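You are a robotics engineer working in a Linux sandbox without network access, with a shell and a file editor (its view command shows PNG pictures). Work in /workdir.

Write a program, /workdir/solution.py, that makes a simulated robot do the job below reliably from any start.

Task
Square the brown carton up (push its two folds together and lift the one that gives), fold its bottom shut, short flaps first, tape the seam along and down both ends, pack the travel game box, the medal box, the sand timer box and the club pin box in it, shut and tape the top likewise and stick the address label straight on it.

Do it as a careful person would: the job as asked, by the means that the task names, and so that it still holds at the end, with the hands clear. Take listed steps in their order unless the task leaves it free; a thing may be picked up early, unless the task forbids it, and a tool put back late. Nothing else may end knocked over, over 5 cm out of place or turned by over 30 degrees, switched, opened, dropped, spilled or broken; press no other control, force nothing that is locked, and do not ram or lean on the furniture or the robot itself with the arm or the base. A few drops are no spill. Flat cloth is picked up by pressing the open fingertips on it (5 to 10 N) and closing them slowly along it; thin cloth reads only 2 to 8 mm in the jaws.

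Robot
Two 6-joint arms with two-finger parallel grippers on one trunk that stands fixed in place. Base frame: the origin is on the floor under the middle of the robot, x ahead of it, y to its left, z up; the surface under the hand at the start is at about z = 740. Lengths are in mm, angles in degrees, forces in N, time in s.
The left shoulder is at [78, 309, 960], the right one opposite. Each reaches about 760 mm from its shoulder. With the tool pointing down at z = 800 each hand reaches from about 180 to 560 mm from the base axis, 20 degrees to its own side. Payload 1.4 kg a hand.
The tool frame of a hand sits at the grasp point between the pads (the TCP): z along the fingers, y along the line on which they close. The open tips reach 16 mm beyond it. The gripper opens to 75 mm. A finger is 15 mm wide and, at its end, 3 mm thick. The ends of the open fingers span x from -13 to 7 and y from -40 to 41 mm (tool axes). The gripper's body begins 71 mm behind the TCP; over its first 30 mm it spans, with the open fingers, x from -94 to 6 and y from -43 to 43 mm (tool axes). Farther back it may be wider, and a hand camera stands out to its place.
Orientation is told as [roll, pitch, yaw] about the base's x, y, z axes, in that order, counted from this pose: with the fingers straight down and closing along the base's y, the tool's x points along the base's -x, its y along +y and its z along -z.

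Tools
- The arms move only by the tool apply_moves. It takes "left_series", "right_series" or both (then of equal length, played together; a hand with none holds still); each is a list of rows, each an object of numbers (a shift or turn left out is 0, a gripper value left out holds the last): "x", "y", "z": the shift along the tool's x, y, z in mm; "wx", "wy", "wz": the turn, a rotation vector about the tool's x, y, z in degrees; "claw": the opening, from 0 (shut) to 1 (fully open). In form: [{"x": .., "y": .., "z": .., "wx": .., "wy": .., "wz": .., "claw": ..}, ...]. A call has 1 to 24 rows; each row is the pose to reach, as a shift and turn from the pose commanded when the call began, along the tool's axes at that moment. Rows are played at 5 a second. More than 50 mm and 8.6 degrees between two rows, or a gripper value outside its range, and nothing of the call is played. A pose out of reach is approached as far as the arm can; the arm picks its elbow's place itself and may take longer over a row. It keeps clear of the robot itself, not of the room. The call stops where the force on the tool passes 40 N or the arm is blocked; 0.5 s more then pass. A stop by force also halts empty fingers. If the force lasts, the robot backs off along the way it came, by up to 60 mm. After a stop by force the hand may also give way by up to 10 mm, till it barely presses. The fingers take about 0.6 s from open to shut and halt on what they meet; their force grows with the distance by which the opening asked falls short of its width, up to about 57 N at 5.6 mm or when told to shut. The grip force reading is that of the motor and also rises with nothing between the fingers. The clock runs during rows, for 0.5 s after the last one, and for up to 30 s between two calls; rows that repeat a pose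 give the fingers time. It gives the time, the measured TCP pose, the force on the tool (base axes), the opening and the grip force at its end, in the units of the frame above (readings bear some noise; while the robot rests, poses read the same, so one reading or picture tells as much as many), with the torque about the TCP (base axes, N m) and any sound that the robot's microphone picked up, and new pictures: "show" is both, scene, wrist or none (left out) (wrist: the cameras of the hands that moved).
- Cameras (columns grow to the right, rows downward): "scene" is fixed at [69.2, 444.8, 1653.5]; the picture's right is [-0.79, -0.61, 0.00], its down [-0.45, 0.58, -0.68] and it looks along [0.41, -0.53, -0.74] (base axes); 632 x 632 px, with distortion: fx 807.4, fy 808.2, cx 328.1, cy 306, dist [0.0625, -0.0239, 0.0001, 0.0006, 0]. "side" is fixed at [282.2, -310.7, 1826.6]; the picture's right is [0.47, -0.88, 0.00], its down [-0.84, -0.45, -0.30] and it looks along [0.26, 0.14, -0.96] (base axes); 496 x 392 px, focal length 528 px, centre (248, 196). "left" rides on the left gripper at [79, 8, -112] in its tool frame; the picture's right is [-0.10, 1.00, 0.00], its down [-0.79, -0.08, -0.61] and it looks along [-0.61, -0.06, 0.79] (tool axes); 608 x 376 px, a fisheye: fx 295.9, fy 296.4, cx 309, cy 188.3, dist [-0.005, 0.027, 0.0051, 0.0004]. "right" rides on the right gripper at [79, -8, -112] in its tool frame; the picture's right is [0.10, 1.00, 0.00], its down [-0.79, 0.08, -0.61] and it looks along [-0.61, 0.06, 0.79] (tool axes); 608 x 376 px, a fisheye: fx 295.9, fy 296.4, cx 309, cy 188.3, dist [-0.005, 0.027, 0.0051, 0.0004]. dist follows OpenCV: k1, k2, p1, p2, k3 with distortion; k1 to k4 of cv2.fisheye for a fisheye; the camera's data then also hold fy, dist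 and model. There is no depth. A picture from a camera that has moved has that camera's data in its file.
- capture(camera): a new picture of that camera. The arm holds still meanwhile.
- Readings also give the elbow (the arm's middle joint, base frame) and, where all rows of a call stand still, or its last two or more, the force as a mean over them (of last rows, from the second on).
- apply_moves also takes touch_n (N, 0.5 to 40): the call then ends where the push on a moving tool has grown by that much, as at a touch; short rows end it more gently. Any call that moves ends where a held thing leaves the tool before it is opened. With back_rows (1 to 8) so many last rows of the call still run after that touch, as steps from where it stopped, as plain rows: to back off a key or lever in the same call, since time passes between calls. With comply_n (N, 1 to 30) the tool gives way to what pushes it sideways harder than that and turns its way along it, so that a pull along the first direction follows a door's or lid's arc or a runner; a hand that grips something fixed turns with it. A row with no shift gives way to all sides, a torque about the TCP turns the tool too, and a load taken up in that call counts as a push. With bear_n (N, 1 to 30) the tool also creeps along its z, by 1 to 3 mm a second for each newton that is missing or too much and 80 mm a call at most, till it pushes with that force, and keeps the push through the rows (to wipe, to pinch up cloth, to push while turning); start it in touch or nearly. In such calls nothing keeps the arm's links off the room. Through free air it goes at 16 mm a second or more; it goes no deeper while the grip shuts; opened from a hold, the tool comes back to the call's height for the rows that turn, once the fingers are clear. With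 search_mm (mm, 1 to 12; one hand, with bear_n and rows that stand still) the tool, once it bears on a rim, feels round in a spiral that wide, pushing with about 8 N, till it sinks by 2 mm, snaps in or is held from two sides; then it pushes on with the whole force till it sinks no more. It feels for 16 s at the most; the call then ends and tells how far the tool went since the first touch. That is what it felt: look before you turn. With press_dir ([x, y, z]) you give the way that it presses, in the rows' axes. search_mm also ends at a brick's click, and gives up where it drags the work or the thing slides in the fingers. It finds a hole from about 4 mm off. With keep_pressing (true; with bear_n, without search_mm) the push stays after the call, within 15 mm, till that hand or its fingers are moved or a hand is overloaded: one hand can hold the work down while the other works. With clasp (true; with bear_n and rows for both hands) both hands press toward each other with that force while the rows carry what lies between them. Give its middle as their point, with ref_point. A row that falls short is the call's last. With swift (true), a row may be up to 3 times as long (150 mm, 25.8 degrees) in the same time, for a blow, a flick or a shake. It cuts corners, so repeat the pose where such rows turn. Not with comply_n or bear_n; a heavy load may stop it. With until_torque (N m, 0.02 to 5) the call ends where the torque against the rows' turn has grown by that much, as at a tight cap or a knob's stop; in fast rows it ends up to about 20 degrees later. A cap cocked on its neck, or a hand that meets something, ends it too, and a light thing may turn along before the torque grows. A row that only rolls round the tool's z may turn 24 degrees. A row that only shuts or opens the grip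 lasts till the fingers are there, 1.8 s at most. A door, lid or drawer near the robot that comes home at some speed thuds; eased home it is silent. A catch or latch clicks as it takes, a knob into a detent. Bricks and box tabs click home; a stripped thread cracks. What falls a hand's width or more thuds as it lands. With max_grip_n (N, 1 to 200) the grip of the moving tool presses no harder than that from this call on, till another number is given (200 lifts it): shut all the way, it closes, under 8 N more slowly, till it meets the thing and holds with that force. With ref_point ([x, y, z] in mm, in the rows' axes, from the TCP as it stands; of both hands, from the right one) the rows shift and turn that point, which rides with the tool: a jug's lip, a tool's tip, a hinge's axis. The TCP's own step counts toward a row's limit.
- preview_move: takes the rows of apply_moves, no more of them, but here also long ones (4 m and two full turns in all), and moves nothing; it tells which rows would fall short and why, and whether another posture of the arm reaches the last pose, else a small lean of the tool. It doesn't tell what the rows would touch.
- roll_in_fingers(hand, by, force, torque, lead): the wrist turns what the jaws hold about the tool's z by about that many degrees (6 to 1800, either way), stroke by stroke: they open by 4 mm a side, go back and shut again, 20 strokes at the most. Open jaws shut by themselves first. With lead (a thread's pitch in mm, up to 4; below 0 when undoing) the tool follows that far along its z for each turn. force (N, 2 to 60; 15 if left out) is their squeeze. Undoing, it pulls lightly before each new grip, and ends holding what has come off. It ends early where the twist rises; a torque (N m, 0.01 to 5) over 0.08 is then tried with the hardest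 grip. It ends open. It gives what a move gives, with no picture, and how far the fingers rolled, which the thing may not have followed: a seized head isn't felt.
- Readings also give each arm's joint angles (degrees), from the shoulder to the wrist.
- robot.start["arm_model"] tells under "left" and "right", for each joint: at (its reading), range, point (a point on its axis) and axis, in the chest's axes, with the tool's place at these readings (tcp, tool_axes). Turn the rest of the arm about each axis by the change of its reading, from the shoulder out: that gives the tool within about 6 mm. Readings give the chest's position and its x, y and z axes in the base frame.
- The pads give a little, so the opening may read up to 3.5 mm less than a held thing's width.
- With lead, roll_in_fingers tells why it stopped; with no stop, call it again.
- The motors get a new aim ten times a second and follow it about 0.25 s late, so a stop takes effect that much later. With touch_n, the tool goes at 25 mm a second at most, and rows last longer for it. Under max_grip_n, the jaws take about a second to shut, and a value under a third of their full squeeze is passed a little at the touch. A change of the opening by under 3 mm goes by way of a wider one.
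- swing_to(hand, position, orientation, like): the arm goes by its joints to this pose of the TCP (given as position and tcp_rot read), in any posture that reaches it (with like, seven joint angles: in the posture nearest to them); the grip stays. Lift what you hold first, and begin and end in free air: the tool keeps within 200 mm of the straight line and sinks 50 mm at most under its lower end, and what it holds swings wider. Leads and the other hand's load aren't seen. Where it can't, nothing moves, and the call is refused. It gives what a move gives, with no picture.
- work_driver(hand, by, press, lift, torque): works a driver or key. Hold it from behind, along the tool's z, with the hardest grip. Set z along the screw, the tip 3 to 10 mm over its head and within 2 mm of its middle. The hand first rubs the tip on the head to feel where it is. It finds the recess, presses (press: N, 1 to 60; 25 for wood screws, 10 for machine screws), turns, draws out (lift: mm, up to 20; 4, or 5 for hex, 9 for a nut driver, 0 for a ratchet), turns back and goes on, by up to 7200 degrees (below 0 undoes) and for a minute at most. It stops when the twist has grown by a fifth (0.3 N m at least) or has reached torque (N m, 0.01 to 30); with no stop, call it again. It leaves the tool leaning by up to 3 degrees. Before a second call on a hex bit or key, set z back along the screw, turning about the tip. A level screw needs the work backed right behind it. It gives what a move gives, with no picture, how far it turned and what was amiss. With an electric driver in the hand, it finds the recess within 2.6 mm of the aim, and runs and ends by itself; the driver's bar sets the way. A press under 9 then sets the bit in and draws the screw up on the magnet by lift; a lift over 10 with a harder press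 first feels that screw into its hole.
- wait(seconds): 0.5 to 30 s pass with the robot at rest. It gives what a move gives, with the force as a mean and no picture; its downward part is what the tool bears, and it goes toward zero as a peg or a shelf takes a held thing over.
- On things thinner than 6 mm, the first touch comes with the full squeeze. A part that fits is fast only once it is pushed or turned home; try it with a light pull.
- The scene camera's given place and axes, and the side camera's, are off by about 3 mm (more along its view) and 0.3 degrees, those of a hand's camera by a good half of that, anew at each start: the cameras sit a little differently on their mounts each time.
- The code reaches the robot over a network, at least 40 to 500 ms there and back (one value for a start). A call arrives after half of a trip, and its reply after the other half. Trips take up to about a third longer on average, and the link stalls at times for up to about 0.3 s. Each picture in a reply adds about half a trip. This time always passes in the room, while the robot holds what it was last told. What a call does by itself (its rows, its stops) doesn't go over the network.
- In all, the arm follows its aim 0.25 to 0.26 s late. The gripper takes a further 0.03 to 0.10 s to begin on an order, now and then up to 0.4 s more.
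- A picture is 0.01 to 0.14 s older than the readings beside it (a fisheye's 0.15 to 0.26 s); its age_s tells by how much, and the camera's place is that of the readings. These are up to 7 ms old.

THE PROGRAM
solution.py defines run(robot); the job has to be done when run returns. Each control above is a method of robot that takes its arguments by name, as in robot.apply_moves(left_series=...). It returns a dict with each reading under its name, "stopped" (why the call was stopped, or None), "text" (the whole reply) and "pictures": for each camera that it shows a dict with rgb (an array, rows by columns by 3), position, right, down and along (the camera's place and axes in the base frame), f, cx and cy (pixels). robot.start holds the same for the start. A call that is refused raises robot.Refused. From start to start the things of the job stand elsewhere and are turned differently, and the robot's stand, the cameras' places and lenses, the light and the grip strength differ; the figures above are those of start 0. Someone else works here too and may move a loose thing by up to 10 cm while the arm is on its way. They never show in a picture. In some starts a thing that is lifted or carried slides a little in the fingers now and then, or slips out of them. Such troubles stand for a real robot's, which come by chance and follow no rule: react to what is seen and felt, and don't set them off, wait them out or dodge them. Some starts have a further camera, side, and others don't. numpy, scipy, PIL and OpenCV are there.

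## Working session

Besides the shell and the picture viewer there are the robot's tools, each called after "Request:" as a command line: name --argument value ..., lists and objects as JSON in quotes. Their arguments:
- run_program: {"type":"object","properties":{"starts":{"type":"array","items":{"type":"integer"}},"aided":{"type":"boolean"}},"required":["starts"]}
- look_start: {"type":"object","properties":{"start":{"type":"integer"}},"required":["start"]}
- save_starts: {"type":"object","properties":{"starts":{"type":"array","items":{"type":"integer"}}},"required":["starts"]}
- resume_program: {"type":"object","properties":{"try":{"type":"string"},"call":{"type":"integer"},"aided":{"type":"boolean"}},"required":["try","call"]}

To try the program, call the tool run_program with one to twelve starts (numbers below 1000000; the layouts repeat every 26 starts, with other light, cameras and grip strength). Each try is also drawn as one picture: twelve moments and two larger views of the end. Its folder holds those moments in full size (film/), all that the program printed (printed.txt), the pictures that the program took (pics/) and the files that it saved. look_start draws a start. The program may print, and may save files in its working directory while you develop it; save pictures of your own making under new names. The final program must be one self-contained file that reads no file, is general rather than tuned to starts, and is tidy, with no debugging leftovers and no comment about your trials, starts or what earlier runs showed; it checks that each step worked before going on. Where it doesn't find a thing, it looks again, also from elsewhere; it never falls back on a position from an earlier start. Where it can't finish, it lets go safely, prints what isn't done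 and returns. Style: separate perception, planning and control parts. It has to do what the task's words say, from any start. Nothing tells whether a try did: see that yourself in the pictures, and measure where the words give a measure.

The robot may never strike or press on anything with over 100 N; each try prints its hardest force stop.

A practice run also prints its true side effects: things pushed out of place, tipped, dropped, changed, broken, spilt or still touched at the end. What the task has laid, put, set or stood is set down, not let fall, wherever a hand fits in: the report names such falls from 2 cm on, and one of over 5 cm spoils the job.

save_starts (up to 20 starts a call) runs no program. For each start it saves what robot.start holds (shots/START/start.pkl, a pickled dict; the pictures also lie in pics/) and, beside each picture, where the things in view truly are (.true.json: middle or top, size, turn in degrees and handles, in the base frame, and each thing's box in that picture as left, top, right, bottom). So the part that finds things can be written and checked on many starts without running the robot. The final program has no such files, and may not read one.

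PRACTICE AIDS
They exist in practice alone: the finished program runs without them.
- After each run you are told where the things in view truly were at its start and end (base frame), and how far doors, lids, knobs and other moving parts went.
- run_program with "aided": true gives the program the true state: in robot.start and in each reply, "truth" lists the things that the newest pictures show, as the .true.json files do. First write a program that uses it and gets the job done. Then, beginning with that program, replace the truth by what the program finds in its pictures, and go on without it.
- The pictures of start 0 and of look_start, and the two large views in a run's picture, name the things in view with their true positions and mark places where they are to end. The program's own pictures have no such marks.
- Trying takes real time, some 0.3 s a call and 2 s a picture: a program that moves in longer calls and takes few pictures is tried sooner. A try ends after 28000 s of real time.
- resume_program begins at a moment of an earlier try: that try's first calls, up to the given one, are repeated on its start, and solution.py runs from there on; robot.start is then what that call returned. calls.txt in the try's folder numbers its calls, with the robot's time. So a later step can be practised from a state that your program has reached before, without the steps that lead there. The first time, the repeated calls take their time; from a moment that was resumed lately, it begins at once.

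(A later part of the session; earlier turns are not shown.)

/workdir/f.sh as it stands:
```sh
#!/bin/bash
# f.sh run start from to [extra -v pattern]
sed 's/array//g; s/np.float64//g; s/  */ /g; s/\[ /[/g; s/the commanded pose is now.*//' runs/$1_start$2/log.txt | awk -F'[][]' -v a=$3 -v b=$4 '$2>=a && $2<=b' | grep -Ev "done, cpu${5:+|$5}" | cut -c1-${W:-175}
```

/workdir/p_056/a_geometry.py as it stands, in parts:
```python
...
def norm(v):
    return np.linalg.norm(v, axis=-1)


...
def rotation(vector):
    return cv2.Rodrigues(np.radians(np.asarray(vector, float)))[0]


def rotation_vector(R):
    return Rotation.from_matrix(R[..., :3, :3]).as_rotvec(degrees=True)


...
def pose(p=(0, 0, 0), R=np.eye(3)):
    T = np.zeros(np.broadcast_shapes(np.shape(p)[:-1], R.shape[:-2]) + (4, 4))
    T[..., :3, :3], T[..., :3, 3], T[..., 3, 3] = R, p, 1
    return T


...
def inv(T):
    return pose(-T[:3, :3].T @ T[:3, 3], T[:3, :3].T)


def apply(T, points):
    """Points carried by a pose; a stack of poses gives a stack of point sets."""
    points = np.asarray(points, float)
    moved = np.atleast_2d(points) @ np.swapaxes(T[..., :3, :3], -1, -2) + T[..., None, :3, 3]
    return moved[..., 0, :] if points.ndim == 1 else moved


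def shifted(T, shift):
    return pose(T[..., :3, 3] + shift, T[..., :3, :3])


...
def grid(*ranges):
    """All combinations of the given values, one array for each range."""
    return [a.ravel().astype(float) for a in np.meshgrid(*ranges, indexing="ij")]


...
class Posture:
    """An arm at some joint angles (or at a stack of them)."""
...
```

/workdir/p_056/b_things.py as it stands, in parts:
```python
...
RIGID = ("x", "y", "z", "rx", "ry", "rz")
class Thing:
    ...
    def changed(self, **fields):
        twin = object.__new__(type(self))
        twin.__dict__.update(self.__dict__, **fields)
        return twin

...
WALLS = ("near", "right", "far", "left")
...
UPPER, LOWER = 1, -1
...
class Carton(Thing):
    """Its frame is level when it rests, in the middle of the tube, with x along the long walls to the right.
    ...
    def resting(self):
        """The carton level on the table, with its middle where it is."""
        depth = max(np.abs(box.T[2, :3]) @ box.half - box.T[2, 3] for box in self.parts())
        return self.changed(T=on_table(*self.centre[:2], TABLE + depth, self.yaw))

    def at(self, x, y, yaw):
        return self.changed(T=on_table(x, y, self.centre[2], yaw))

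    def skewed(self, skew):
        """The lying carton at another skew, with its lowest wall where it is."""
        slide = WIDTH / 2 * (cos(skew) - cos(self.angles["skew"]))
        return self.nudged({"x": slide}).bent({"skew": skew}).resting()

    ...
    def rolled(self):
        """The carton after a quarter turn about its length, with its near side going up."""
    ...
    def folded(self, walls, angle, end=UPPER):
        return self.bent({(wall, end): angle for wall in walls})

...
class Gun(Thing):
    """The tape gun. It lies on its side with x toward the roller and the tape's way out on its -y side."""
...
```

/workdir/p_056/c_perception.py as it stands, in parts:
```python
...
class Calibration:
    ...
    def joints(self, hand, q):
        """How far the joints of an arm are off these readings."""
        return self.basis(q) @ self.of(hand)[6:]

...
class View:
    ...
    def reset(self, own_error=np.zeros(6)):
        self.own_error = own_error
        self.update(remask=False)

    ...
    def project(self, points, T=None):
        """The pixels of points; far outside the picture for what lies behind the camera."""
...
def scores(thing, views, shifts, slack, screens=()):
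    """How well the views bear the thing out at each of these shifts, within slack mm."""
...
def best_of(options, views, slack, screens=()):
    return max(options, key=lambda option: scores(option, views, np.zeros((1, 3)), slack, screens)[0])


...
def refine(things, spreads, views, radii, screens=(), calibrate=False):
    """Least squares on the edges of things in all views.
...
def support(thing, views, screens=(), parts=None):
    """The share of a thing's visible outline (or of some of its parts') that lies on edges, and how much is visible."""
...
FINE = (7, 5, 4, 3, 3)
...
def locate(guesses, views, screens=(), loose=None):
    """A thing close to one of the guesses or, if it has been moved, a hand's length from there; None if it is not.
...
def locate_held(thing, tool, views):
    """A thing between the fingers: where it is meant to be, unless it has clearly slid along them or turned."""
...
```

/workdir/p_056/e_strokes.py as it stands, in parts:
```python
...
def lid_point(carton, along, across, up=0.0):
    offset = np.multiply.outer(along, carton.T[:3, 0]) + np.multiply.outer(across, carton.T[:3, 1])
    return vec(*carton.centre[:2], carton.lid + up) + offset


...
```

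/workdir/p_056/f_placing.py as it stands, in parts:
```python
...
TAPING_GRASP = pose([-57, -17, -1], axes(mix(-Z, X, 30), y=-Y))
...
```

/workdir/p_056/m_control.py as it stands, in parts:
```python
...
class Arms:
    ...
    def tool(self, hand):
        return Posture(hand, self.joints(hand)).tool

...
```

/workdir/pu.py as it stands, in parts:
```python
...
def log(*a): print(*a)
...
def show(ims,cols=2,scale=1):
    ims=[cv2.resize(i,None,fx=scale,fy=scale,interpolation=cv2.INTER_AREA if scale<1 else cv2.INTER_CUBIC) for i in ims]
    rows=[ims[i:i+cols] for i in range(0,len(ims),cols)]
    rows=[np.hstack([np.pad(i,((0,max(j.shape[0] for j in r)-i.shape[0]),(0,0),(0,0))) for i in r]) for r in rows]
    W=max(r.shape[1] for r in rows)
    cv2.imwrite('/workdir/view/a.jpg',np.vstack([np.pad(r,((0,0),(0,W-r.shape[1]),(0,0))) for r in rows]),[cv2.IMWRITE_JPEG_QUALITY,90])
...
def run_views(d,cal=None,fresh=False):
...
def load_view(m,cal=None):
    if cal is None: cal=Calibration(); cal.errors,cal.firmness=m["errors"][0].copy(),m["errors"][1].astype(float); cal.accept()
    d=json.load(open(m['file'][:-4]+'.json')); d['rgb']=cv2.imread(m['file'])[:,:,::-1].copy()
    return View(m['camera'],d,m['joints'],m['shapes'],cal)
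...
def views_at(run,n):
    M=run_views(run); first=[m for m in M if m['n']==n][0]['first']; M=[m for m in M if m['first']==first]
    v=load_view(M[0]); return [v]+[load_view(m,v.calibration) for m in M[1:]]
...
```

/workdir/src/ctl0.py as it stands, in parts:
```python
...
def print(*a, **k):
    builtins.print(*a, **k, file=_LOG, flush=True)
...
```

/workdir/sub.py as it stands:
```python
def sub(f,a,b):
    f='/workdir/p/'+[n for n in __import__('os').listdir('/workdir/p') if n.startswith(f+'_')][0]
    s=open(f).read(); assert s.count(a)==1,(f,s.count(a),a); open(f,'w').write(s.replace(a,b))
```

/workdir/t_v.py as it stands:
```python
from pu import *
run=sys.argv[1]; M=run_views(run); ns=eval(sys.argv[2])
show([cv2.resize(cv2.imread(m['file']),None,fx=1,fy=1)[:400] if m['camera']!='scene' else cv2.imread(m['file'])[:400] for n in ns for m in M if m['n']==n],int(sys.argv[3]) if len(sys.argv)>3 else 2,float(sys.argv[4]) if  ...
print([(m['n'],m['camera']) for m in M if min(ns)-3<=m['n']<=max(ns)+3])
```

View /workdir/view/a.jpg

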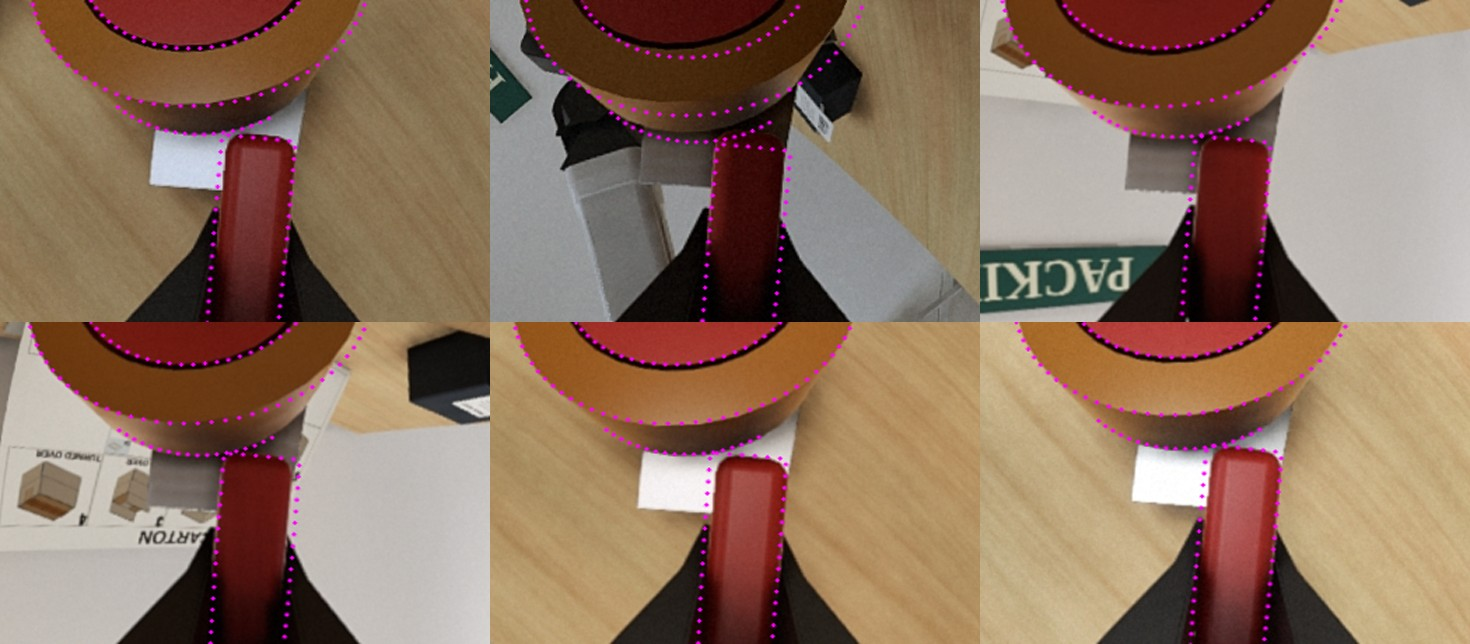

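```bash
cd /workdir; python3 - <<'E'
from sub import sub
sub('c','''    table = np.array([scores(option, views, shifts, 3) for option in options]) - 0.15 * np.add.outer(np.abs(turns), norm(shifts))
''','''    table = np.array([scores(option, views, shifts, 3) for option in options]) - 0.15 * np.add.outer(np.abs(turns), norm(shifts))
    table[np.outer(np.abs(turns), norm(shifts)) > 50] = -np.inf        # both at once are hard to tell from neither
''')
sub('c','shifts[j])), 3.0)','shifts[j])), 2.0)')
E
cat > t1.py <<'E'
from pu import *
import re
for run in ('056_start75','056_start70','056_start62','055_start27','055_start42'):
    M={m['n']:m for m in run_views(run)}
    for l in open(f'runs/{run}/log.txt'):
        r=re.match(r'\[(\d+)\]\s+truth \[\] seen',l)
        if r and int(r[1]) in M:
            m=M[int(r[1])]; v=load_view(m); q=m['joints']['right']; T=Posture('right',q+v.calibration.joints('right',q)).tool
            if 18<m['shapes']['right'][0]<26:
                g=Gun(T@inv(TAPING_GRASP)); g2=locate_held(g,T,[v]); D=inv(g.T)@g2.T
                dr=apply(D,Gun.ROLLER)-Gun.ROLLER
                if norm(dr)>4: print(run,m['n'],'roller',dr,'turn',rotation_vector(D),'%.2f'%support(g2,[v])[0])
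E
OMP_NUM_THREADS=1 timeout 500 python3 t1.py; W=200 ./f.sh 056 62 796 812 locate;  W=200 ./f.sh 056 70 645 680 locate
```

```text
056_start75 342 roller [-0.5  1.8 44.2] turn [  0.4 -12.7   0.6] 0.69
056_start75 914 roller [  4.6   0.4 -15.5] turn [-0.2  0.   0.1] 0.92
056_start75 975 roller [ 1.4  4.1 -1.9] turn [-0.3  0.6  1.4] 0.96
056_start75 983 roller [ 1.   3.8 -1.5] turn [-0.5  0.5  1.2] 0.93
056_start70 424 roller [ 1.2  3.5 -1.9] turn [-0.4  0.6  1.3] 0.86
056_start70 1063 roller [ 4.1  5.4 -6.4] turn [-0.5  1.1  2.1] 0.93
056_start70 1103 roller [1.5 3.6 2.5] turn [-0.3 -1.   1.4] 0.64
056_start62 560 roller [ 1.2  4.  -1. ] turn [-0.6  0.2  1.3] 0.97
055_start27 287 roller [ 4.5  5.1 -2.4] turn [-0.  -0.6  2. ] 0.89
055_start27 775 roller [ 10.5   4.5 -11.6] turn [-0.2  1.8  1.6] 0.86
[798] pick miss [0.6 -0.4 -3.2]
[799] width 32.7 34.0
[802] held as meant: 0.60
[802] held: turn -16 shift 0.0,20.0 support 0.85
[802] truth ['[395.0, -21.0, 796.0] -149.0'] seen (([400.4, -21.2, 779.5]), ([-4. , 0.4, -20.5, 1. ]), ([0.1, 15.4, 0.2]))
[805] put miss [-0.4 -2.2 7.1]
[810] truth ['[395.0, -18.0, 757.0] -150.0']
[810] learnt [399.1 -18.2 757. ] 29.9 0.98 []
[810] packing right True 36 [377.2 -239.9 765.5]
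[649] truth ['[301.0, 177.0, 757.0] -60.0']
[649] learnt [294.3 180.3 757. ] 121.1 0.92 []
[654] pick miss [-0.3 -1.4 -7.5]
[654] TROUBLE <lambda>:2891 > pack:2771 > shift:2387 > carry:2383 > pick:2327 the fingers do not get round the travel game box
[664] truth [406. -225.5 792. ] -48.0 fbf90 ftf0 kbf90 ktf0 kw92 lbf94 ltf1 lw88 rtf0 rw88
[664] learnt [404.4 -221.3 794. ] -47.2 0.96 [-1, 0, 1, 2]
[664] packing left False 2 [420. -20. 757.]
[667] truth ['[301.0, 177.0, 757.0] -60.0']
[667] learnt [294.1 177.9 757. ] 120.7 0.99 []
[672] pick miss [-0.8 0.1 -3.3]
[673] width 51.7 52.0
[676] held as meant: 0.98
[676] truth ['[424.0, -23.0, 794.0] -46.0'] seen (([418.6, -19.7, 795.8]), ([0.1, 0.3, -0.7, 1. ]), ([0.1, -0.1, 0.4]))
[680] put miss [2.7 -2.4 -0.9]
```

```bash
cd /workdir; cat > t1.py <<'E'
from pu import *
import re
def lh(thing,tool,views):
    def fitted(guess):
        for view in views: view.reset()
        match,=refine([guess],[dict.fromkeys(RIGID,1.5)],views,FINE)
        return match,support(match,views)[0]
    x,z=grid(*[range(-24,25,3)]*2); shifts=np.column_stack([x,0*x,z])@tool[:3,:3].T
    table=scores(thing,views,shifts,2)-0.1*norm(shifts); guesses=[thing]
    for _ in range(3):
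        j=table.argmax(); guesses.append(thing.changed(T=shifted(thing.T,shifts[j]))); table[norm(shifts-shifts[j])<7]=-np.inf
    guesses.append(best_of([thing.changed(T=tool@pose(R=rotation(turn*Y))@inv(tool)@thing.T) for turn in range(-32,33,4) if turn],views,3))
    return [fitted(g) for g in guesses]
for run in sys.argv[1:]:
    M={m['n']:m for m in run_views(run)}
    for l in open(f'runs/{run}/log.txt'):
        if 'width 2' in l and '22.0' in l: print('pick')
        r=re.match(r'\[(\d+)\]\s+truth \[\] seen',l)
        if r and int(r[1]) in M:
            m=M[int(r[1])]; v=load_view(m); q=m['joints']['right']; T=Posture('right',q+v.calibration.joints('right',q)).tool
            if 18<m['shapes']['right'][0]<26:
                g=Gun(T@inv(TAPING_GRASP)); out=[]
                for g2,s in lh(g,T,[v]):
                    D=inv(g.T)@g2.T; dr=apply(D,Gun.ROLLER)-Gun.ROLLER; out.append('%3.0f,%3.0f,%3.0f:%.2f'%(dr[0],dr[2],rotation_vector(D)[1],s))
                print(run[-2:],m['n'],' | '.join(out))
E
OMP_NUM_THREADS=1 timeout 500 python3 t1.py 056_start75 055_start27 > o0.txt & OMP_NUM_THREADS=1 timeout 500 python3 t1.py 056_start70 056_start62 > o1.txt; wait; cat o0.txt o1.txt
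```

```text
pick
75 342  -0,  0, -0:0.48 |   1,-26, -0:0.55 |  25, -6, -0:0.59 |   5, -3, -0:0.54 | -24, 93,-28:0.56
pick
75 380   1,  2, -1:0.79 |   6, -9,  1:0.87 |   4,  0,  0:0.87 |   6,-20,  1:0.72 |   1,-13,  4:0.83
75 383   0,  0,  0:0.91 |   3, -4,  1:0.93 |   5,-13,  1:0.88 |   0,-24, -0:0.57 | -30,-106, 32:0.60
75 389   0,  2, -1:0.85 |   0,  2, -1:0.85 |   4,-19,  0:0.62 |   2,-27,  0:0.65 | -29,-105, 32:0.60
75 401   1, -0,  0:1.00 |   1, -0,  0:1.00 |  -2, -8, -0:0.69 |   0, 11,  0:0.85 |  -1, 12, -4:0.86
75 404  -1,  0, -0:0.79 |  -7, -7, -0:0.64 |   8, -9, -0:0.90 |  -5,  1, -0:0.77 |  -8, 55,-16:0.78
75 420   1,  2, -1:0.78 |   3, -3,  0:0.87 |   5,-13,  1:0.83 |   9,-20,  0:0.65 |   1,-14,  4:0.84
pick
75 888   1,  3, -1:0.74 |   3, -0, -1:0.80 |   8,-11,  1:0.83 |  11,-24,  1:0.65 |  -0, 12, -3:0.67
75 891   1,  2, -1:0.81 |   4,-19,  0:0.59 |   1,  2, -1:0.81 |  -0,-11,  0:0.63 | -30,-106, 33:0.50
75 899   1,  1, -0:0.80 |   6,-21,  0:0.62 |   4,-11, -0:0.65 |   1,  1, -0:0.80 | -30,-106, 32:0.55
75 911  -0,  1, -0:0.77 |  -1, -4, -0:0.86 |  -3,  5, -0:0.78 |  -3,-12, -0:0.67 |  -4, 41,-12:0.65
75 914  -0,  0, -0:0.76 |   4,-19,  0:0.82 |   2, -9, -0:0.82 |   4, -1,  0:0.70 | -18, 81,-24:0.68
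75 932   1,  2, -1:0.81 |   6, -8, -0:0.90 |   1,  6, -1:0.83 |   5,-22,  0:0.52 |   0, 14, -4:0.70
pick
75 972   1,  0, -0:0.85 |   3, -3,  0:0.90 |   5,-13,  1:0.85 |   7,-23,  1:0.69 |   2, -8,  2:0.89
75 975   1, -2,  1:0.96 |   2,-27,  0:0.60 |  -5,-16, -0:0.56 |   5,-19,  1:0.83 |  -1,-26,  7:0.83
75 983   1, -1,  1:0.93 |   2,-27,  0:0.62 |  -5, -9, -0:0.54 |  -3,-18, -0:0.59 | -30,-105, 32:0.49
75 995   0,  1, -0:0.96 |  -8,  2,  0:0.89 |   1,-14,  0:0.55 |  -4, -5, -0:0.62 |  -0, 14, -4:0.88
75 998  -0,  0, -0:0.72 |   0,-24, -0:0.54 |  -2,-15,  0:0.79 |  -4, -6,  0:0.73 |  -5, 42,-12:0.69
75 1014   1, -1,  0:0.89 |   2, -5, -1:0.86 |  -0,  2,  0:0.85 |   5,-20,  1:0.69 |   1, -7,  2:0.88
pick
75 1033  -1, -1,  0:0.45 |  26,  5, -0:0.73 |  30,-11,  0:0.62 |   7,  1, -0:0.62 | -13, 68,-20:0.58
pick
27 251  -0,  0, -0:0.25 |  32, -6, -0:0.49 |  18,  0, -0:0.38 |  22, -8,  0:0.38 | -31,104,-32:0.39
pick
27 287  -0,  2, -1:0.72 |   4,  0,  0:0.89 |   6,-10,  1:0.85 |   9,-22,  1:0.69 |   0, 13, -4:0.66
27 290  -1,  1, -0:0.81 |   6, -8,  1:0.91 |   8,-19,  1:0.82 |   3,  0,  0:0.90 |  -0,-14,  4:0.73
27 324  -0,  2, -1:0.78 |   4,  1,  0:0.87 |   6,-10,  1:0.84 |   9,-16,  1:0.75 |   0, 13, -4:0.74
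pick
27 744   1, -3,  1:0.82 |   3, -6,  1:0.89 |   5,-14,  1:0.89 |   9,-20,  0:0.62 |   1, -9,  2:0.87
27 747   0, -3,  1:0.87 |   2, -6,  1:0.90 |   5,-14,  1:0.88 |   9,-19,  0:0.66 |   0,-14,  4:0.83
27 775  -0,  0, -0:0.27 |  10,-10,  1:0.76 |   7, -2,  1:0.86 |  14,-17,  0:0.76 | -17,-81, 24:0.43
pick
27 791  -0,  1, -0:0.23 |  28,-12,  0:0.39 |  23,  3,  0:0.41 |  30, -3, -0:0.40 | -30,105,-32:0.32
pick
70 357   0,  0, -0:0.29 |  24,  7, -0:0.29 |  27, -5,  0:0.29 |   1, 28,  0:0.37 |  -2, 27, -8:0.28
pick
pick
70 424   1, -2,  1:0.86 |   0, -6,  1:0.87 |   4,-18,  1:0.77 |   7,-24,  0:0.59 |  -1, 12, -3:0.64
70 427   0, -3,  1:0.93 |  -3, -2,  0:0.83 |   2,-15,  1:0.88 |   4,-25,  1:0.69 |  -1, 15, -4:0.66
70 433   1, -2,  1:0.92 |  -2, -0, -0:0.69 |  -4, 11, -1:0.67 |  -1,-11,  0:0.60 |  -0, 13, -4:0.58
70 445  -0, -0,  0:1.00 |  -2, -3,  1:0.96 |  -5,-10, -0:0.57 |  -4,  7,  0:0.83 |  -8, 54,-16:0.57
70 448   0,  0,  0:0.83 |   4,-12,  0:0.82 |  -4, -5, -0:0.86 |  -1,-22,  0:0.59 |  -1, 13, -4:0.81
70 467   1, -2,  0:0.89 |   0, -6,  1:0.87 |   2,-16,  1:0.83 |  -3,  5, -0:0.66 |   1, -8,  1:0.87
pick
70 507   0, -1,  0:0.80 |   3, -5,  1:0.86 |   5,-13,  1:0.90 |   8,-19,  0:0.67 |   1, -9,  2:0.88
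70 510  -1, -2,  1:0.85 |  -1, -2,  1:0.85 |   3,-11,  1:0.93 |   7,-18,  1:0.74 |   0,-15,  5:0.85
70 516  -1, -1,  0:0.83 |  -1, -1,  0:0.83 |   9,-19, -0:0.58 |   3,-11,  1:0.84 |  -1, 13, -4:0.64
70 528   0, -2,  1:0.97 |  -1,  1,  1:0.83 |  -3, -6,  0:0.65 |  -3, 11,  0:0.74 |  -1, 13, -4:0.66
70 531  -1, -0, -0:0.80 |   8,-13, -0:0.85 |   4, -1, -0:0.81 |  10,-22,  0:0.70 | -11,-68, 20:0.52
70 547   1, -2,  1:0.83 |   3, -5,  1:0.90 |   5,-15,  1:0.86 |   9,-20,  0:0.64 |   0,-15,  5:0.82
pick
70 1063   1, -0, -0:0.77 |   3, -5,  1:0.90 |   5,-13,  1:0.92 |  -0,  6,  0:0.60 |   2, -9,  2:0.90
70 1066   1, -2,  1:0.80 |   1, -2,  1:0.80 |   8,-24,  0:0.59 |   3,-12,  2:0.94 |   1,-15,  5:0.85
70 1072  -1, -1,  0:0.81 |  -1, -1,  0:0.81 |   3,-10,  0:0.77 |  -2,  8,  0:0.66 |  -1, 13, -4:0.66
70 1084   0, -2,  1:1.00 |  -2, -1, -0:0.87 |  -1,  5,  1:0.91 |  -3,-12, -0:0.68 | -31,105,-32:0.57
70 1087  -1,  0, -0:0.88 |   7,-13, -0:0.72 |  10,-22,  0:0.72 |   5, -4,  0:0.78 |  -5, 42,-12:0.63
70 1103   1,  2, -1:0.65 |   3, -8,  1:0.73 |   1,  1,  1:0.61 |   7,-18,  2:0.84 |   0,-15,  5:0.69
pick
70 1123   0, -0,  0:0.17 |  28, -1, -0:0.22 |  24,  7,  0:0.26 |  11, 10,  0:0.38 |  -4,-42, 12:0.30
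pick
62 514  -0, -1,  0:0.25 |  24, -7,  0:0.48 |  22,-14, -0:0.59 |  20,  1,  0:0.47 |  -2,-27,  8:0.32
pick
62 552   1, -0, -0:0.87 |   2, -6,  0:0.89 |  -1,  3, -0:0.84 |   4,-17,  1:0.77 |  -1,  9, -2:0.81
62 555   1, -2,  0:0.97 |   1, -5,  0:0.94 |   5,-20,  1:0.83 |  -3,  6, -0:0.76 |  -1, 12, -3:0.62
62 560   1, -1,  0:0.97 |  -1, -3, -0:0.85 |   4,-17,  1:0.82 |   8,-24,  0:0.54 |  -5, 41,-12:0.81
62 572  -0, -0,  0:1.00 |  -3,  5,  0:0.88 |  -2, -6,  0:1.00 |  -4,-16, -0:0.50 |  -2, 27, -8:0.76
62 575   0,  1, -0:0.83 |   4,-12,  0:0.92 |   8,-20,  0:0.79 |   1, -3,  0:0.87 |  -5, 42,-12:0.60
62 591   1, -0,  0:0.86 |   1, -0,  0:0.86 |   5,-12,  0:0.79 |   8,-21,  1:0.61 |  -1, 11, -3:0.76
pick
62 1032   1,  0, -0:0.88 |  -0, -2, -1:0.81 |   5,-13,  0:0.80 |   7,-24,  0:0.60 |  -1, 11, -3:0.72
62 1035   0, -1,  0:0.91 |  -3, -2,  0:0.90 |   5,-19,  0:0.63 |   1,-11,  0:0.84 | -11, 67,-20:0.59
62 1042   0, -2,  0:0.94 |  -2, -2,  0:0.88 |   7,-23, -0:0.55 |   4,-17,  1:0.76 |  -4, 41,-12:0.68
62 1054  -0, -1,  0:1.00 |  -4,  0,  0:0.92 |  -5,-10, -0:0.57 |  -4, 12, -0:0.68 |  -1, 13, -4:0.82
62 1057  -0,  0,  0:0.96 |  -1,-15,  0:0.91 |  -6, -7,  0:0.81 |   1,-24,  0:0.82 |  -4, 41,-12:0.71
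62 1073   1, -1,  0:0.89 |  -0, -3, -1:0.80 |   4,-17,  1:0.82 |   7,-24,  0:0.60 |  -1, 12, -3:0.73
pick
62 1091   0, -1,  1:0.31 |  23,-15,  0:0.39 |  16,  2,  0:0.33 |  27, -4, -0:0.36 | -19, 80,-24:0.30
```

```bash
cd /workdir; python3 t_v.py 056_start75 '[416,927,1011]' 4 .75; cp view/a.jpg view/b.jpg; cat > t2.py <<'E'
from pu import *
for run,ns in (('056_start75',(383,389,401,404,891,899)),):
    print([(m['n'],m['camera']) for m in run_views(run) if 376<m['n']<420])
E
python3 t2.py
```

```text
[(415, 'scene'), (416, 'left'), (420, 'right'), (432, 'scene'), (433, 'left'), (434, 'right'), (442, 'scene'), (443, 'left'), (444, 'right'), (447, 'scene'), (448, 'left'), (449, 'right'), (453, 'scene'), (456, 'scene'), (459, 'scene'), (461, 'scene'), (462, 'left'), (463, 'right'), (466, 'scene'), (467, 'left'), (468, 'right'), (473, 'scene'), (476, 'scene'), (479, 'scene'), (481, 'scene'), (482, 'left'), (483, 'right'), (487, 'scene'), (488, 'left'), (489, 'right'), (498, 'scene'), (499, 'left'), (500, 'right'), (502, 'scene'), (503, 'left'), (511, 'left'), (519, 'scene'), (520, 'left'), (525, 'scene'), (526, 'right'), (535, 'scene'), (536, 'left'), (537, 'right'), (538, 'right'), (549, 'scene'), (550, 'side'), (551, 'right'), (553, 'scene'), (554, 'left'), (562, 'left'), (570, 'scene'), (571, 'left'), (574, 'scene'), (575, 'right'), (583, 'scene'), (584, 'left'), (585, 'right'), (586, 'right'), (596, 'scene'), (597, 'side'), (598, 'right'), (600, 'scene'), (601, 'left'), (610, 'left'), (619, 'scene'), (620, 'left'), (623, 'scene'), (624, 'right'), (632, 'scene'), (633, 'side'), (634, 'left'), (635, 'right'), (638, 'scene'), (639, 'left'), (646, 'left'), (653, 'scene'), (654, 'left'), (658, 'scene'), (659, 'right'), (668, 'scene'), (669, 'left'), (670, 'right'), (671,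 'right'), (681, 'scene'), (682, 'side'), (683, 'right'), (685, 'scene'), (686, 'left'), (695, 'left'), (703, 'scene'), (704, 'left'), (708, 'scene'), (709, 'right'), (717, 'scene'), (718, 'left'), (719, 'right'), (720, 'right'), (729, 'scene'), (730, 'side'), (731, 'right'), (735, 'scene'), (736, 'right'), (737, 'left'), (753, 'scene'), (769, 'scene'), (774, 'scene'), (775, 'left'), (776, 'right'), (780, 'scene'), (781, 'right'), (793, 'scene'), (798, 'scene'), (799, 'right'), (810, 'scene'), (816, 'scene'), (817, 'left'), (818, 'right'), (821, 'scene'), (822, 'left'), (823, 'right'), (838, 'scene'), (854, 'scene'), (859, 'scene'), (860, 'left'), (861, 'right'), (866, 'scene'), (867, 'left'), (868, 'right'), (877, 'scene'), (878, 'left'), (879, 'right'), (881, 'scene'), (882, 'right'), (888, 'right'), (891, 'right'), (899, 'right'), (911, 'right'), (914, 'right'), (926, 'scene'), (927, 'left'), (932, 'right'), (943, 'scene'), (944, 'side'), (945, 'left'), (946, 'right'), (949, 'scene'), (950, 'left'), (951, 'right'), (961, 'scene'), (962, 'left'), (963, 'right'), (965, 'scene'), (966, 'right'), (972, 'right'), (975, 'right'), (983, 'right'), (995, 'right'), (998, 'right'), (1010, 'scene'), (1011, 'left'), (1014, 'right')]
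[(380, 'right'), (383, 'right'), (389, 'right'), (401, 'right'), (404, 'right'), (415, 'scene'), (416, 'left')]
```

View /workdir/view/b.jpg

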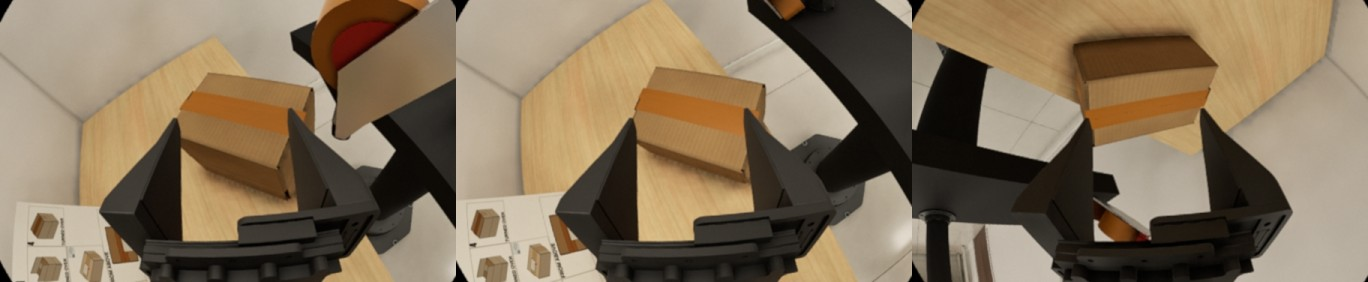

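```bash
cd /workdir; sed -n 60,200p p/c_perception.py; cat > t1.py <<'E'
from pu import *
ims=[]
for run,n,c,low in (('056_start75',416,None,0),('056_start75',927,(414,-224,-47.5),1),('056_start75',1011,(424.7,-238.8,-46),1),('056_start70',543,(412,-243.7,-48.3),0),('056_start70',481,(401.5,-229.7,-49.5),0),('056_start70',1099,None,1),('056_start62',587,None,0),('056_start62',1069,None,1)):
    V=views_at(run,n); k=Carton(0,0,0).skewed(90).rolled().at(*(c or (408,-222,-49))).folded(WALLS,90)
    if low: k=k.folded(WALLS,90,LOWER).resting()
    k=locate([k],V); print(run,n,k.centre,round(k.yaw,1),'%.2f'%support(k,V)[0])
    a,b=np.meshgrid(np.arange(-200,200.),np.arange(85,-85.,-1))
    P=lid_point(k,np.clip(a,-113.5,113.5),b)-np.maximum(0,np.abs(a)-113.5)[...,None]*Z
    for v in V:
        if v.camera not in ('scene','left'): continue
        u=v.project(P.reshape(-1,3)).reshape(*a.shape,2).astype(np.float32); im=cv2.remap(v.rgb[:,:,::-1].copy(),u[...,0],u[...,1],cv2.INTER_LINEAR)
        for y in (85-24,85+24): im[y,::8]=(255,0,255)
        im[::4,[86,313]]=(255,0,255); cv2.putText(im,f'{run[-2:]} {n}',(4,16),0,.5,(0,0,255),2); ims.append(im)
show(ims,4,.9)
E
OMP_NUM_THREADS=1 timeout 500 python3 t1.py
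```

```text
class View:
    """One picture, with its camera and the robot's state when it was taken."""

    def __init__(self, camera, picture, joints, shapes, calibration):
        self.camera, self.joints, self.shapes, self.calibration = camera, joints, shapes, calibration
        self.rgb = np.asarray(picture["rgb"])
        self.size = vec(self.rgb.shape[1], self.rgb.shape[0])
        self.focal, self.centre = vec(picture["f"], picture.get("fy", picture["f"])), vec(picture["cx"], picture["cy"])
        self.dist = np.asarray(picture.get("dist", np.zeros(5)), float)
        self.fisheye = picture.get("model") == "fisheye"
        self.mount = pose(picture["position"], axes(picture["along"], x=picture["right"]))
        if camera in HANDS:
            self.mount = inv(Posture(camera, joints[camera]).tool) @ self.mount
        self.own_error = np.zeros(6)
        self.log = cv2.GaussianBlur(np.log(self.rgb.astype(np.float32) + 20), (0, 0), 1.0)
        self.masks, self.edge_maps = {}, None
        self.update()

    def posture(self, hand, offsets=0.0):
        return Posture(hand, self.joints[hand] + self.calibration.joints(hand, self.joints[hand]) + offsets)

    def camera_pose(self, offsets=0.0):
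        error = self.calibration.of(self.camera)[:6] + self.own_error
        T = self.mount @ pose(error[:3], rotation(error[3:]))
        return self.posture(self.camera, offsets).tool @ T if self.camera in HANDS else T

    def reset(self, own_error=np.zeros(6)):
        self.own_error = own_error
        self.update(remask=False)

    def update(self, remask=True):
        """Follow a change of the calibration."""
        self.T = self.camera_pose()
        self.eye = self.T[:3, 3]
        if remask:
            self.blind = self.robot_mask()

    def project(self, points, T=None):
        """The pixels of points; far outside the picture for what lies behind the camera."""
        T = self.T if T is None else T
        x, y, z = np.moveaxis((points - T[..., None, :3, 3]) @ T[..., :3, :3], -1, 0)
        k = self.dist
        if self.fisheye:
            r = np.hypot(x, y) + 1e-9
            angle = np.arctan2(r, z)
            a2 = np.minimum(angle * angle, 2.0)
            scale = angle * (1 + a2 * (k[0] + a2 * (k[1] + a2 * (k[2] + a2 * k[3])))) / r
            u, v = x * scale, y * scale
        else:
            x, y = x / np.maximum(z, 1.0), y / np.maximum(z, 1.0)
            r2 = np.minimum(x * x + y * y, 1.0)
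            scale = 1 + r2 * (k[0] + r2 * (k[1] + r2 * k[4]))
            u = x * scale + 2 * k[2] * x * y + k[3] * (r2 + 2 * x * x)
            v = y * scale + 2 * k[3] * x * y + k[2] * (r2 + 2 * y * y)
        return np.stack([u, v], -1) * self.focal + self.centre - 0.5

    def pixels_per_mm(self, points):
        return self.focal[0] / norm(points - self.eye)

    def robot_mask(self):
        """Where the robot hides the room, and the picture's rim."""
        mask = np.zeros(self.rgb.shape[:2], np.uint8)
        for hand in HANDS:
            posture, (opening, held) = self.posture(hand), self.shapes[hand]
            for finger in finger_points(opening):
                pixels = self.project(apply(posture.tool, finger[:, :3]))
                if np.all(np.abs(pixels - self.centre) < 1.2 * self.size):
                    cv2.fillConvexPoly(mask, cv2.convexHull(pixels.astype(np.int32)), 1)
            balls = np.vstack([placed(posture.tool, np.vstack([palm_balls(hand, opening), held])), posture.balls()])
            balls = balls[(balls[:, :3] - self.eye) @ self.T[:3, 2] > balls[:, 3]]
            radii = (balls[:, 3] + (2 if hand == self.camera else 10)) * self.pixels_per_mm(balls[:, :3])
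            for pixel, radius in zip(self.project(balls[:, :3]), radii):
                cv2.circle(mask, (int(pixel[0]), int(pixel[1])), int(1.1 * radius), 1, -1)
        if self.fisheye:
            mask[cv2.erode(np.uint8(self.rgb.max(2) < 12), np.ones((7, 7), np.uint8)) > 0] = 1
        mask[[0, -1]] = mask[:, [0, -1]] = 1
        return cv2.dilate(mask, np.ones((11, 11), np.uint8)) > 0

    def lookup(self, pixels):
        """Rows and columns of pixels, and which of them show the room."""
        index = np.clip(pixels + 0.5, 0, self.size - 1).astype(np.int32)
        rows, columns = index[..., 1], index[..., 0]
        return rows, columns, ~self.blind[rows, columns]

    def coloured(self, colour):
        if colour not in self.masks:
            smooth = cv2.GaussianBlur(self.rgb, (0, 0), 1.0).astype(np.float32)
            red, green, blue = np.moveaxis(np.log(smooth + 5), -1, 0)
            mask = np.uint8(COLOURS[colour](red - green, blue - green, smooth.max(2)))
            self.masks[colour] = cv2.morphologyEx(mask, cv2.MORPH_CLOSE, np.ones((7, 7), np.uint8)) > 0
        return self.masks[colour]

    def edge_distances(self):
        """For each direction, how far each pixel is from an edge that runs that way."""
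        if self.edge_maps is None:
            dx, dy = (cv2.Sobel(self.log, cv2.CV_32F, a, b) * 125 for a, b in ((1, 0), (0, 1)))
            edges = cv2.Canny(dx.astype(np.int16), dy.astype(np.int16), 18, 32, L2gradient=True) > 0
            across = np.degrees(np.arctan2(2 * (dx * dy).sum(2), (dx * dx - dy * dy).sum(2))) / 2
            self.edge_maps = np.stack([
                np.uint8(np.minimum(250, cv2.distanceTransform(
                    np.uint8(~edges | (np.abs(wrap(across - 180 * k / DIRECTIONS, 180)) > 22)), cv2.DIST_L2, 3) * 4))
                for k in range(DIRECTIONS)])
        return self.edge_maps

    def normals(self, points, directions):
        """In the picture, the unit normals of edges through these points."""
        run = unit(self.project(points + directions) - self.project(points))
        return np.stack([run[:, 1], -run[:, 0]], -1)

    def edge_score(self, pixels, normals, slack):
        """How well edges expected at these pixels (a set or a stack of sets) are borne out, within slack pixels."""
        rows, columns, seen = self.lookup(pixels)
        kind = np.round(np.arctan2(normals[:, 1], normals[:, 0]) / math.pi * DIRECTIONS).astype(int) % DIRECTIONS
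        miss = self.edge_distances()[kind, rows, columns] / (4 * slack)
        return (seen * (np.maximum(0, 1 - miss * miss) - 0.25)).sum(-1)

    def colour_score(self, pixels, colour):
        rows, columns, seen = self.lookup(pixels)
        return (seen * (self.coloured(colour)[rows, columns] - 0.5)).sum(-1)

    def nearest_edges(self, pixels, normals, radius):
        """How far along its normal the best edge lies from each pixel; NaN where there is none."""
        steps = np.arange(-radius - 1.5, radius + 1.6, 0.5)
        line = pixels[:, None] + normals[:, None] * steps[:, None]
        sideways = normals[:, None, ::-1] * [1, -1]
        profile = sum(cv2.remap(self.log, np.float32(line + aside * sideways), None, cv2.INTER_LINEAR,
                                borderMode=cv2.BORDER_REPLICATE) for aside in (-1.5, 0, 1.5)) / 3
        strength = norm(profile[:, 4:] - profile[:, :-4])
        before, here, after = strength[:, :-2], strength[:, 1:-1], strength[:, 2:]
        steps = steps[3:-3]
        peaks = (here >= before) & (here > after) & (here > 0.055) & self.lookup(line[:, 3:-3])[2]
        merit = peaks * np.minimum(here, 0.2) * np.exp(-(steps / radius) ** 2)
        best = np.arange(len(pixels)), merit.argmax(1)
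        fraction = (before - after)[best] / np.minimum((before - 2 * here + after)[best], -1e-6)
        return np.where(merit[best] > 0, steps[best[1]] + 0.25 * fraction, np.nan)


# =============================================================================
# PERCEPTION: matching shapes to pictures
# =============================================================================
056_start75 416 [ 404.3 -220.6  865.5] -50.9 0.87
056_start75 927 [ 415.9 -226.2  794. ] -47.5 0.92
056_start75 1011 [ 424.8 -239.4  794. ] -45.9 0.81
056_start70 543 [ 408.8 -240.3  865.5] -48.1 0.91
056_start70 481 [ 400.9 -229.3  865.5] -49.6 0.81
056_start70 1099 [ 418.2 -221.6  794. ] -49.0 0.95
056_start62 587 [ 404.  -228.2  865.5] -48.0 0.95
056_start62 1069 [ 404.4 -214.2  794. ] -50.5 0.92
```

View /workdir/view/a.jpg

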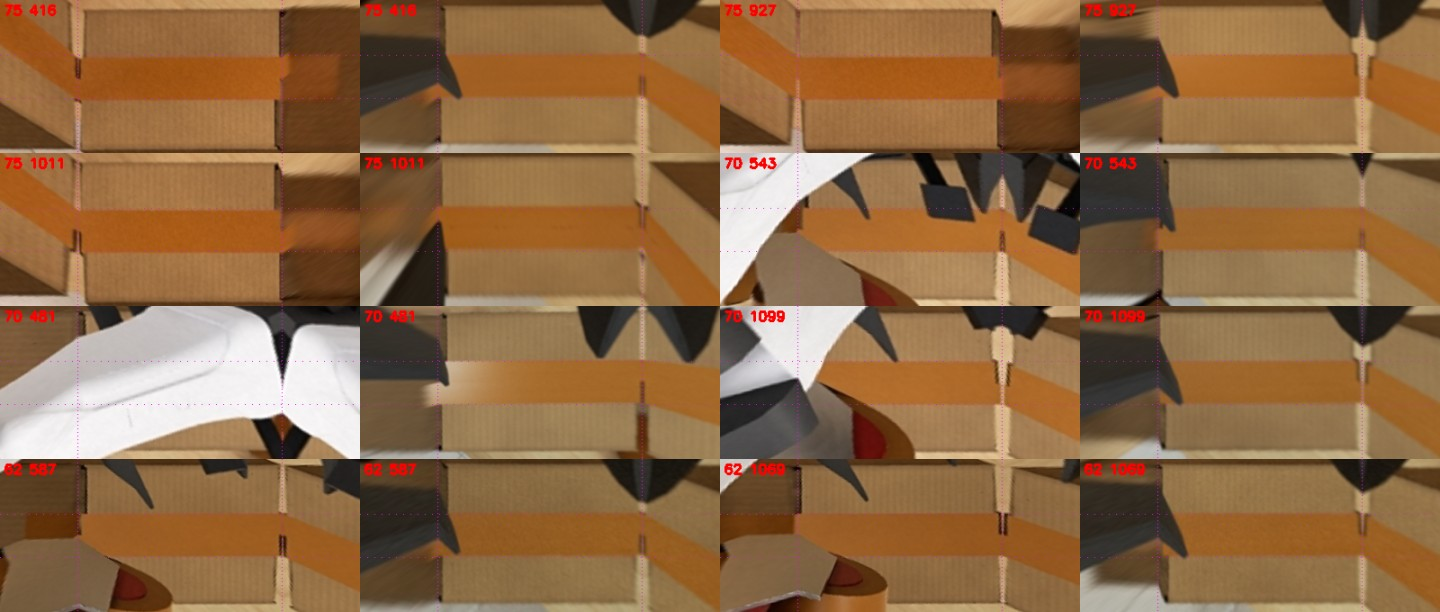

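```bash
cd /workdir; wc -l p/*.py; cat b.sh; cat sub.py; ls
```

```text
   297 p/a_geometry.py
   246 p/b_things.py
   614 p/c_perception.py
    69 p/d_planning.py
   387 p/e_strokes.py
   326 p/f_placing.py
   216 p/m_control.py
   251 p/x_job.py
   502 p/y_steps.py
    78 p/z_dev.py
  2986 total
#!/bin/bash
# b.sh ; env STOP (last step), STEPS (count), V, R (retry), P (patch file)
cd /workdir
{ cat p/[a-y]_*.py | sed 's/^\( *\)#D /\1/'; echo "STOP, STEPS, VERBOSE, RETRY = ${STOP:-None}, ${STEPS:-None}, ${V:-1}, ${R:-1}"; cat p/z_dev.py; [ -n "$P" ] && cat $P; } > solution.py
python3 -c "import ast;ast.parse(open('/workdir/solution.py').read())" && echo built
def sub(f,a,b):
    f='/workdir/p/'+[n for n in __import__('os').listdir('/workdir/p') if n.startswith(f+'_')][0]
    s=open(f).read(); assert s.count(a)==1,(f,s.count(a),a); open(f,'w').write(s.replace(a,b))
D.out
D.sh
L.sh
b.sh
ba.py
c.py
cache44.pkl
cal_corr.pkl
cal_study.pkl
d0.txt
d1.txt
dry.log
dry.py
ed.py
ed1.py
ed2.py
ed3.py
exp
f.sh
fit0.py
fit1.py
kin0.py
l.sh
layouts.pkl
mk.sh
mont.py
o0.txt
o1.txt
p
p_055
p_056
pics
pu.py
runs
shots
solution.py
src
start0
sub.py
t1.py
t10.py
t11.py
t12.py
t13.py
t14.py
t15.py
t16.py
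t2.py
t21.py
t3.py
t4.py
t5.py
t6.py
t7.py
t8.py
t9.py
t_b.py
t_blk.py
t_c1.py
t_cal.py
t_cal2.py
t_cal3.py
t_cal4.py
t_cal5.py
t_cl.py
t_far.py
t_far2.py
t_g.py
t_h.py
t_lab.py
t_lay.py
t_lay2.py
t_map.py
t_p1.py
t_p2.py
t_p3.py
t_pk.py
t_plan.py
t_s.py
t_s2.py
t_s3.py
t_st.py
t_v.py
t_w.py
util.py
v.py
view
zones24.pkl
zones5.pkl
zones7.pkl
zones8.pkl
zones9.pkl
```

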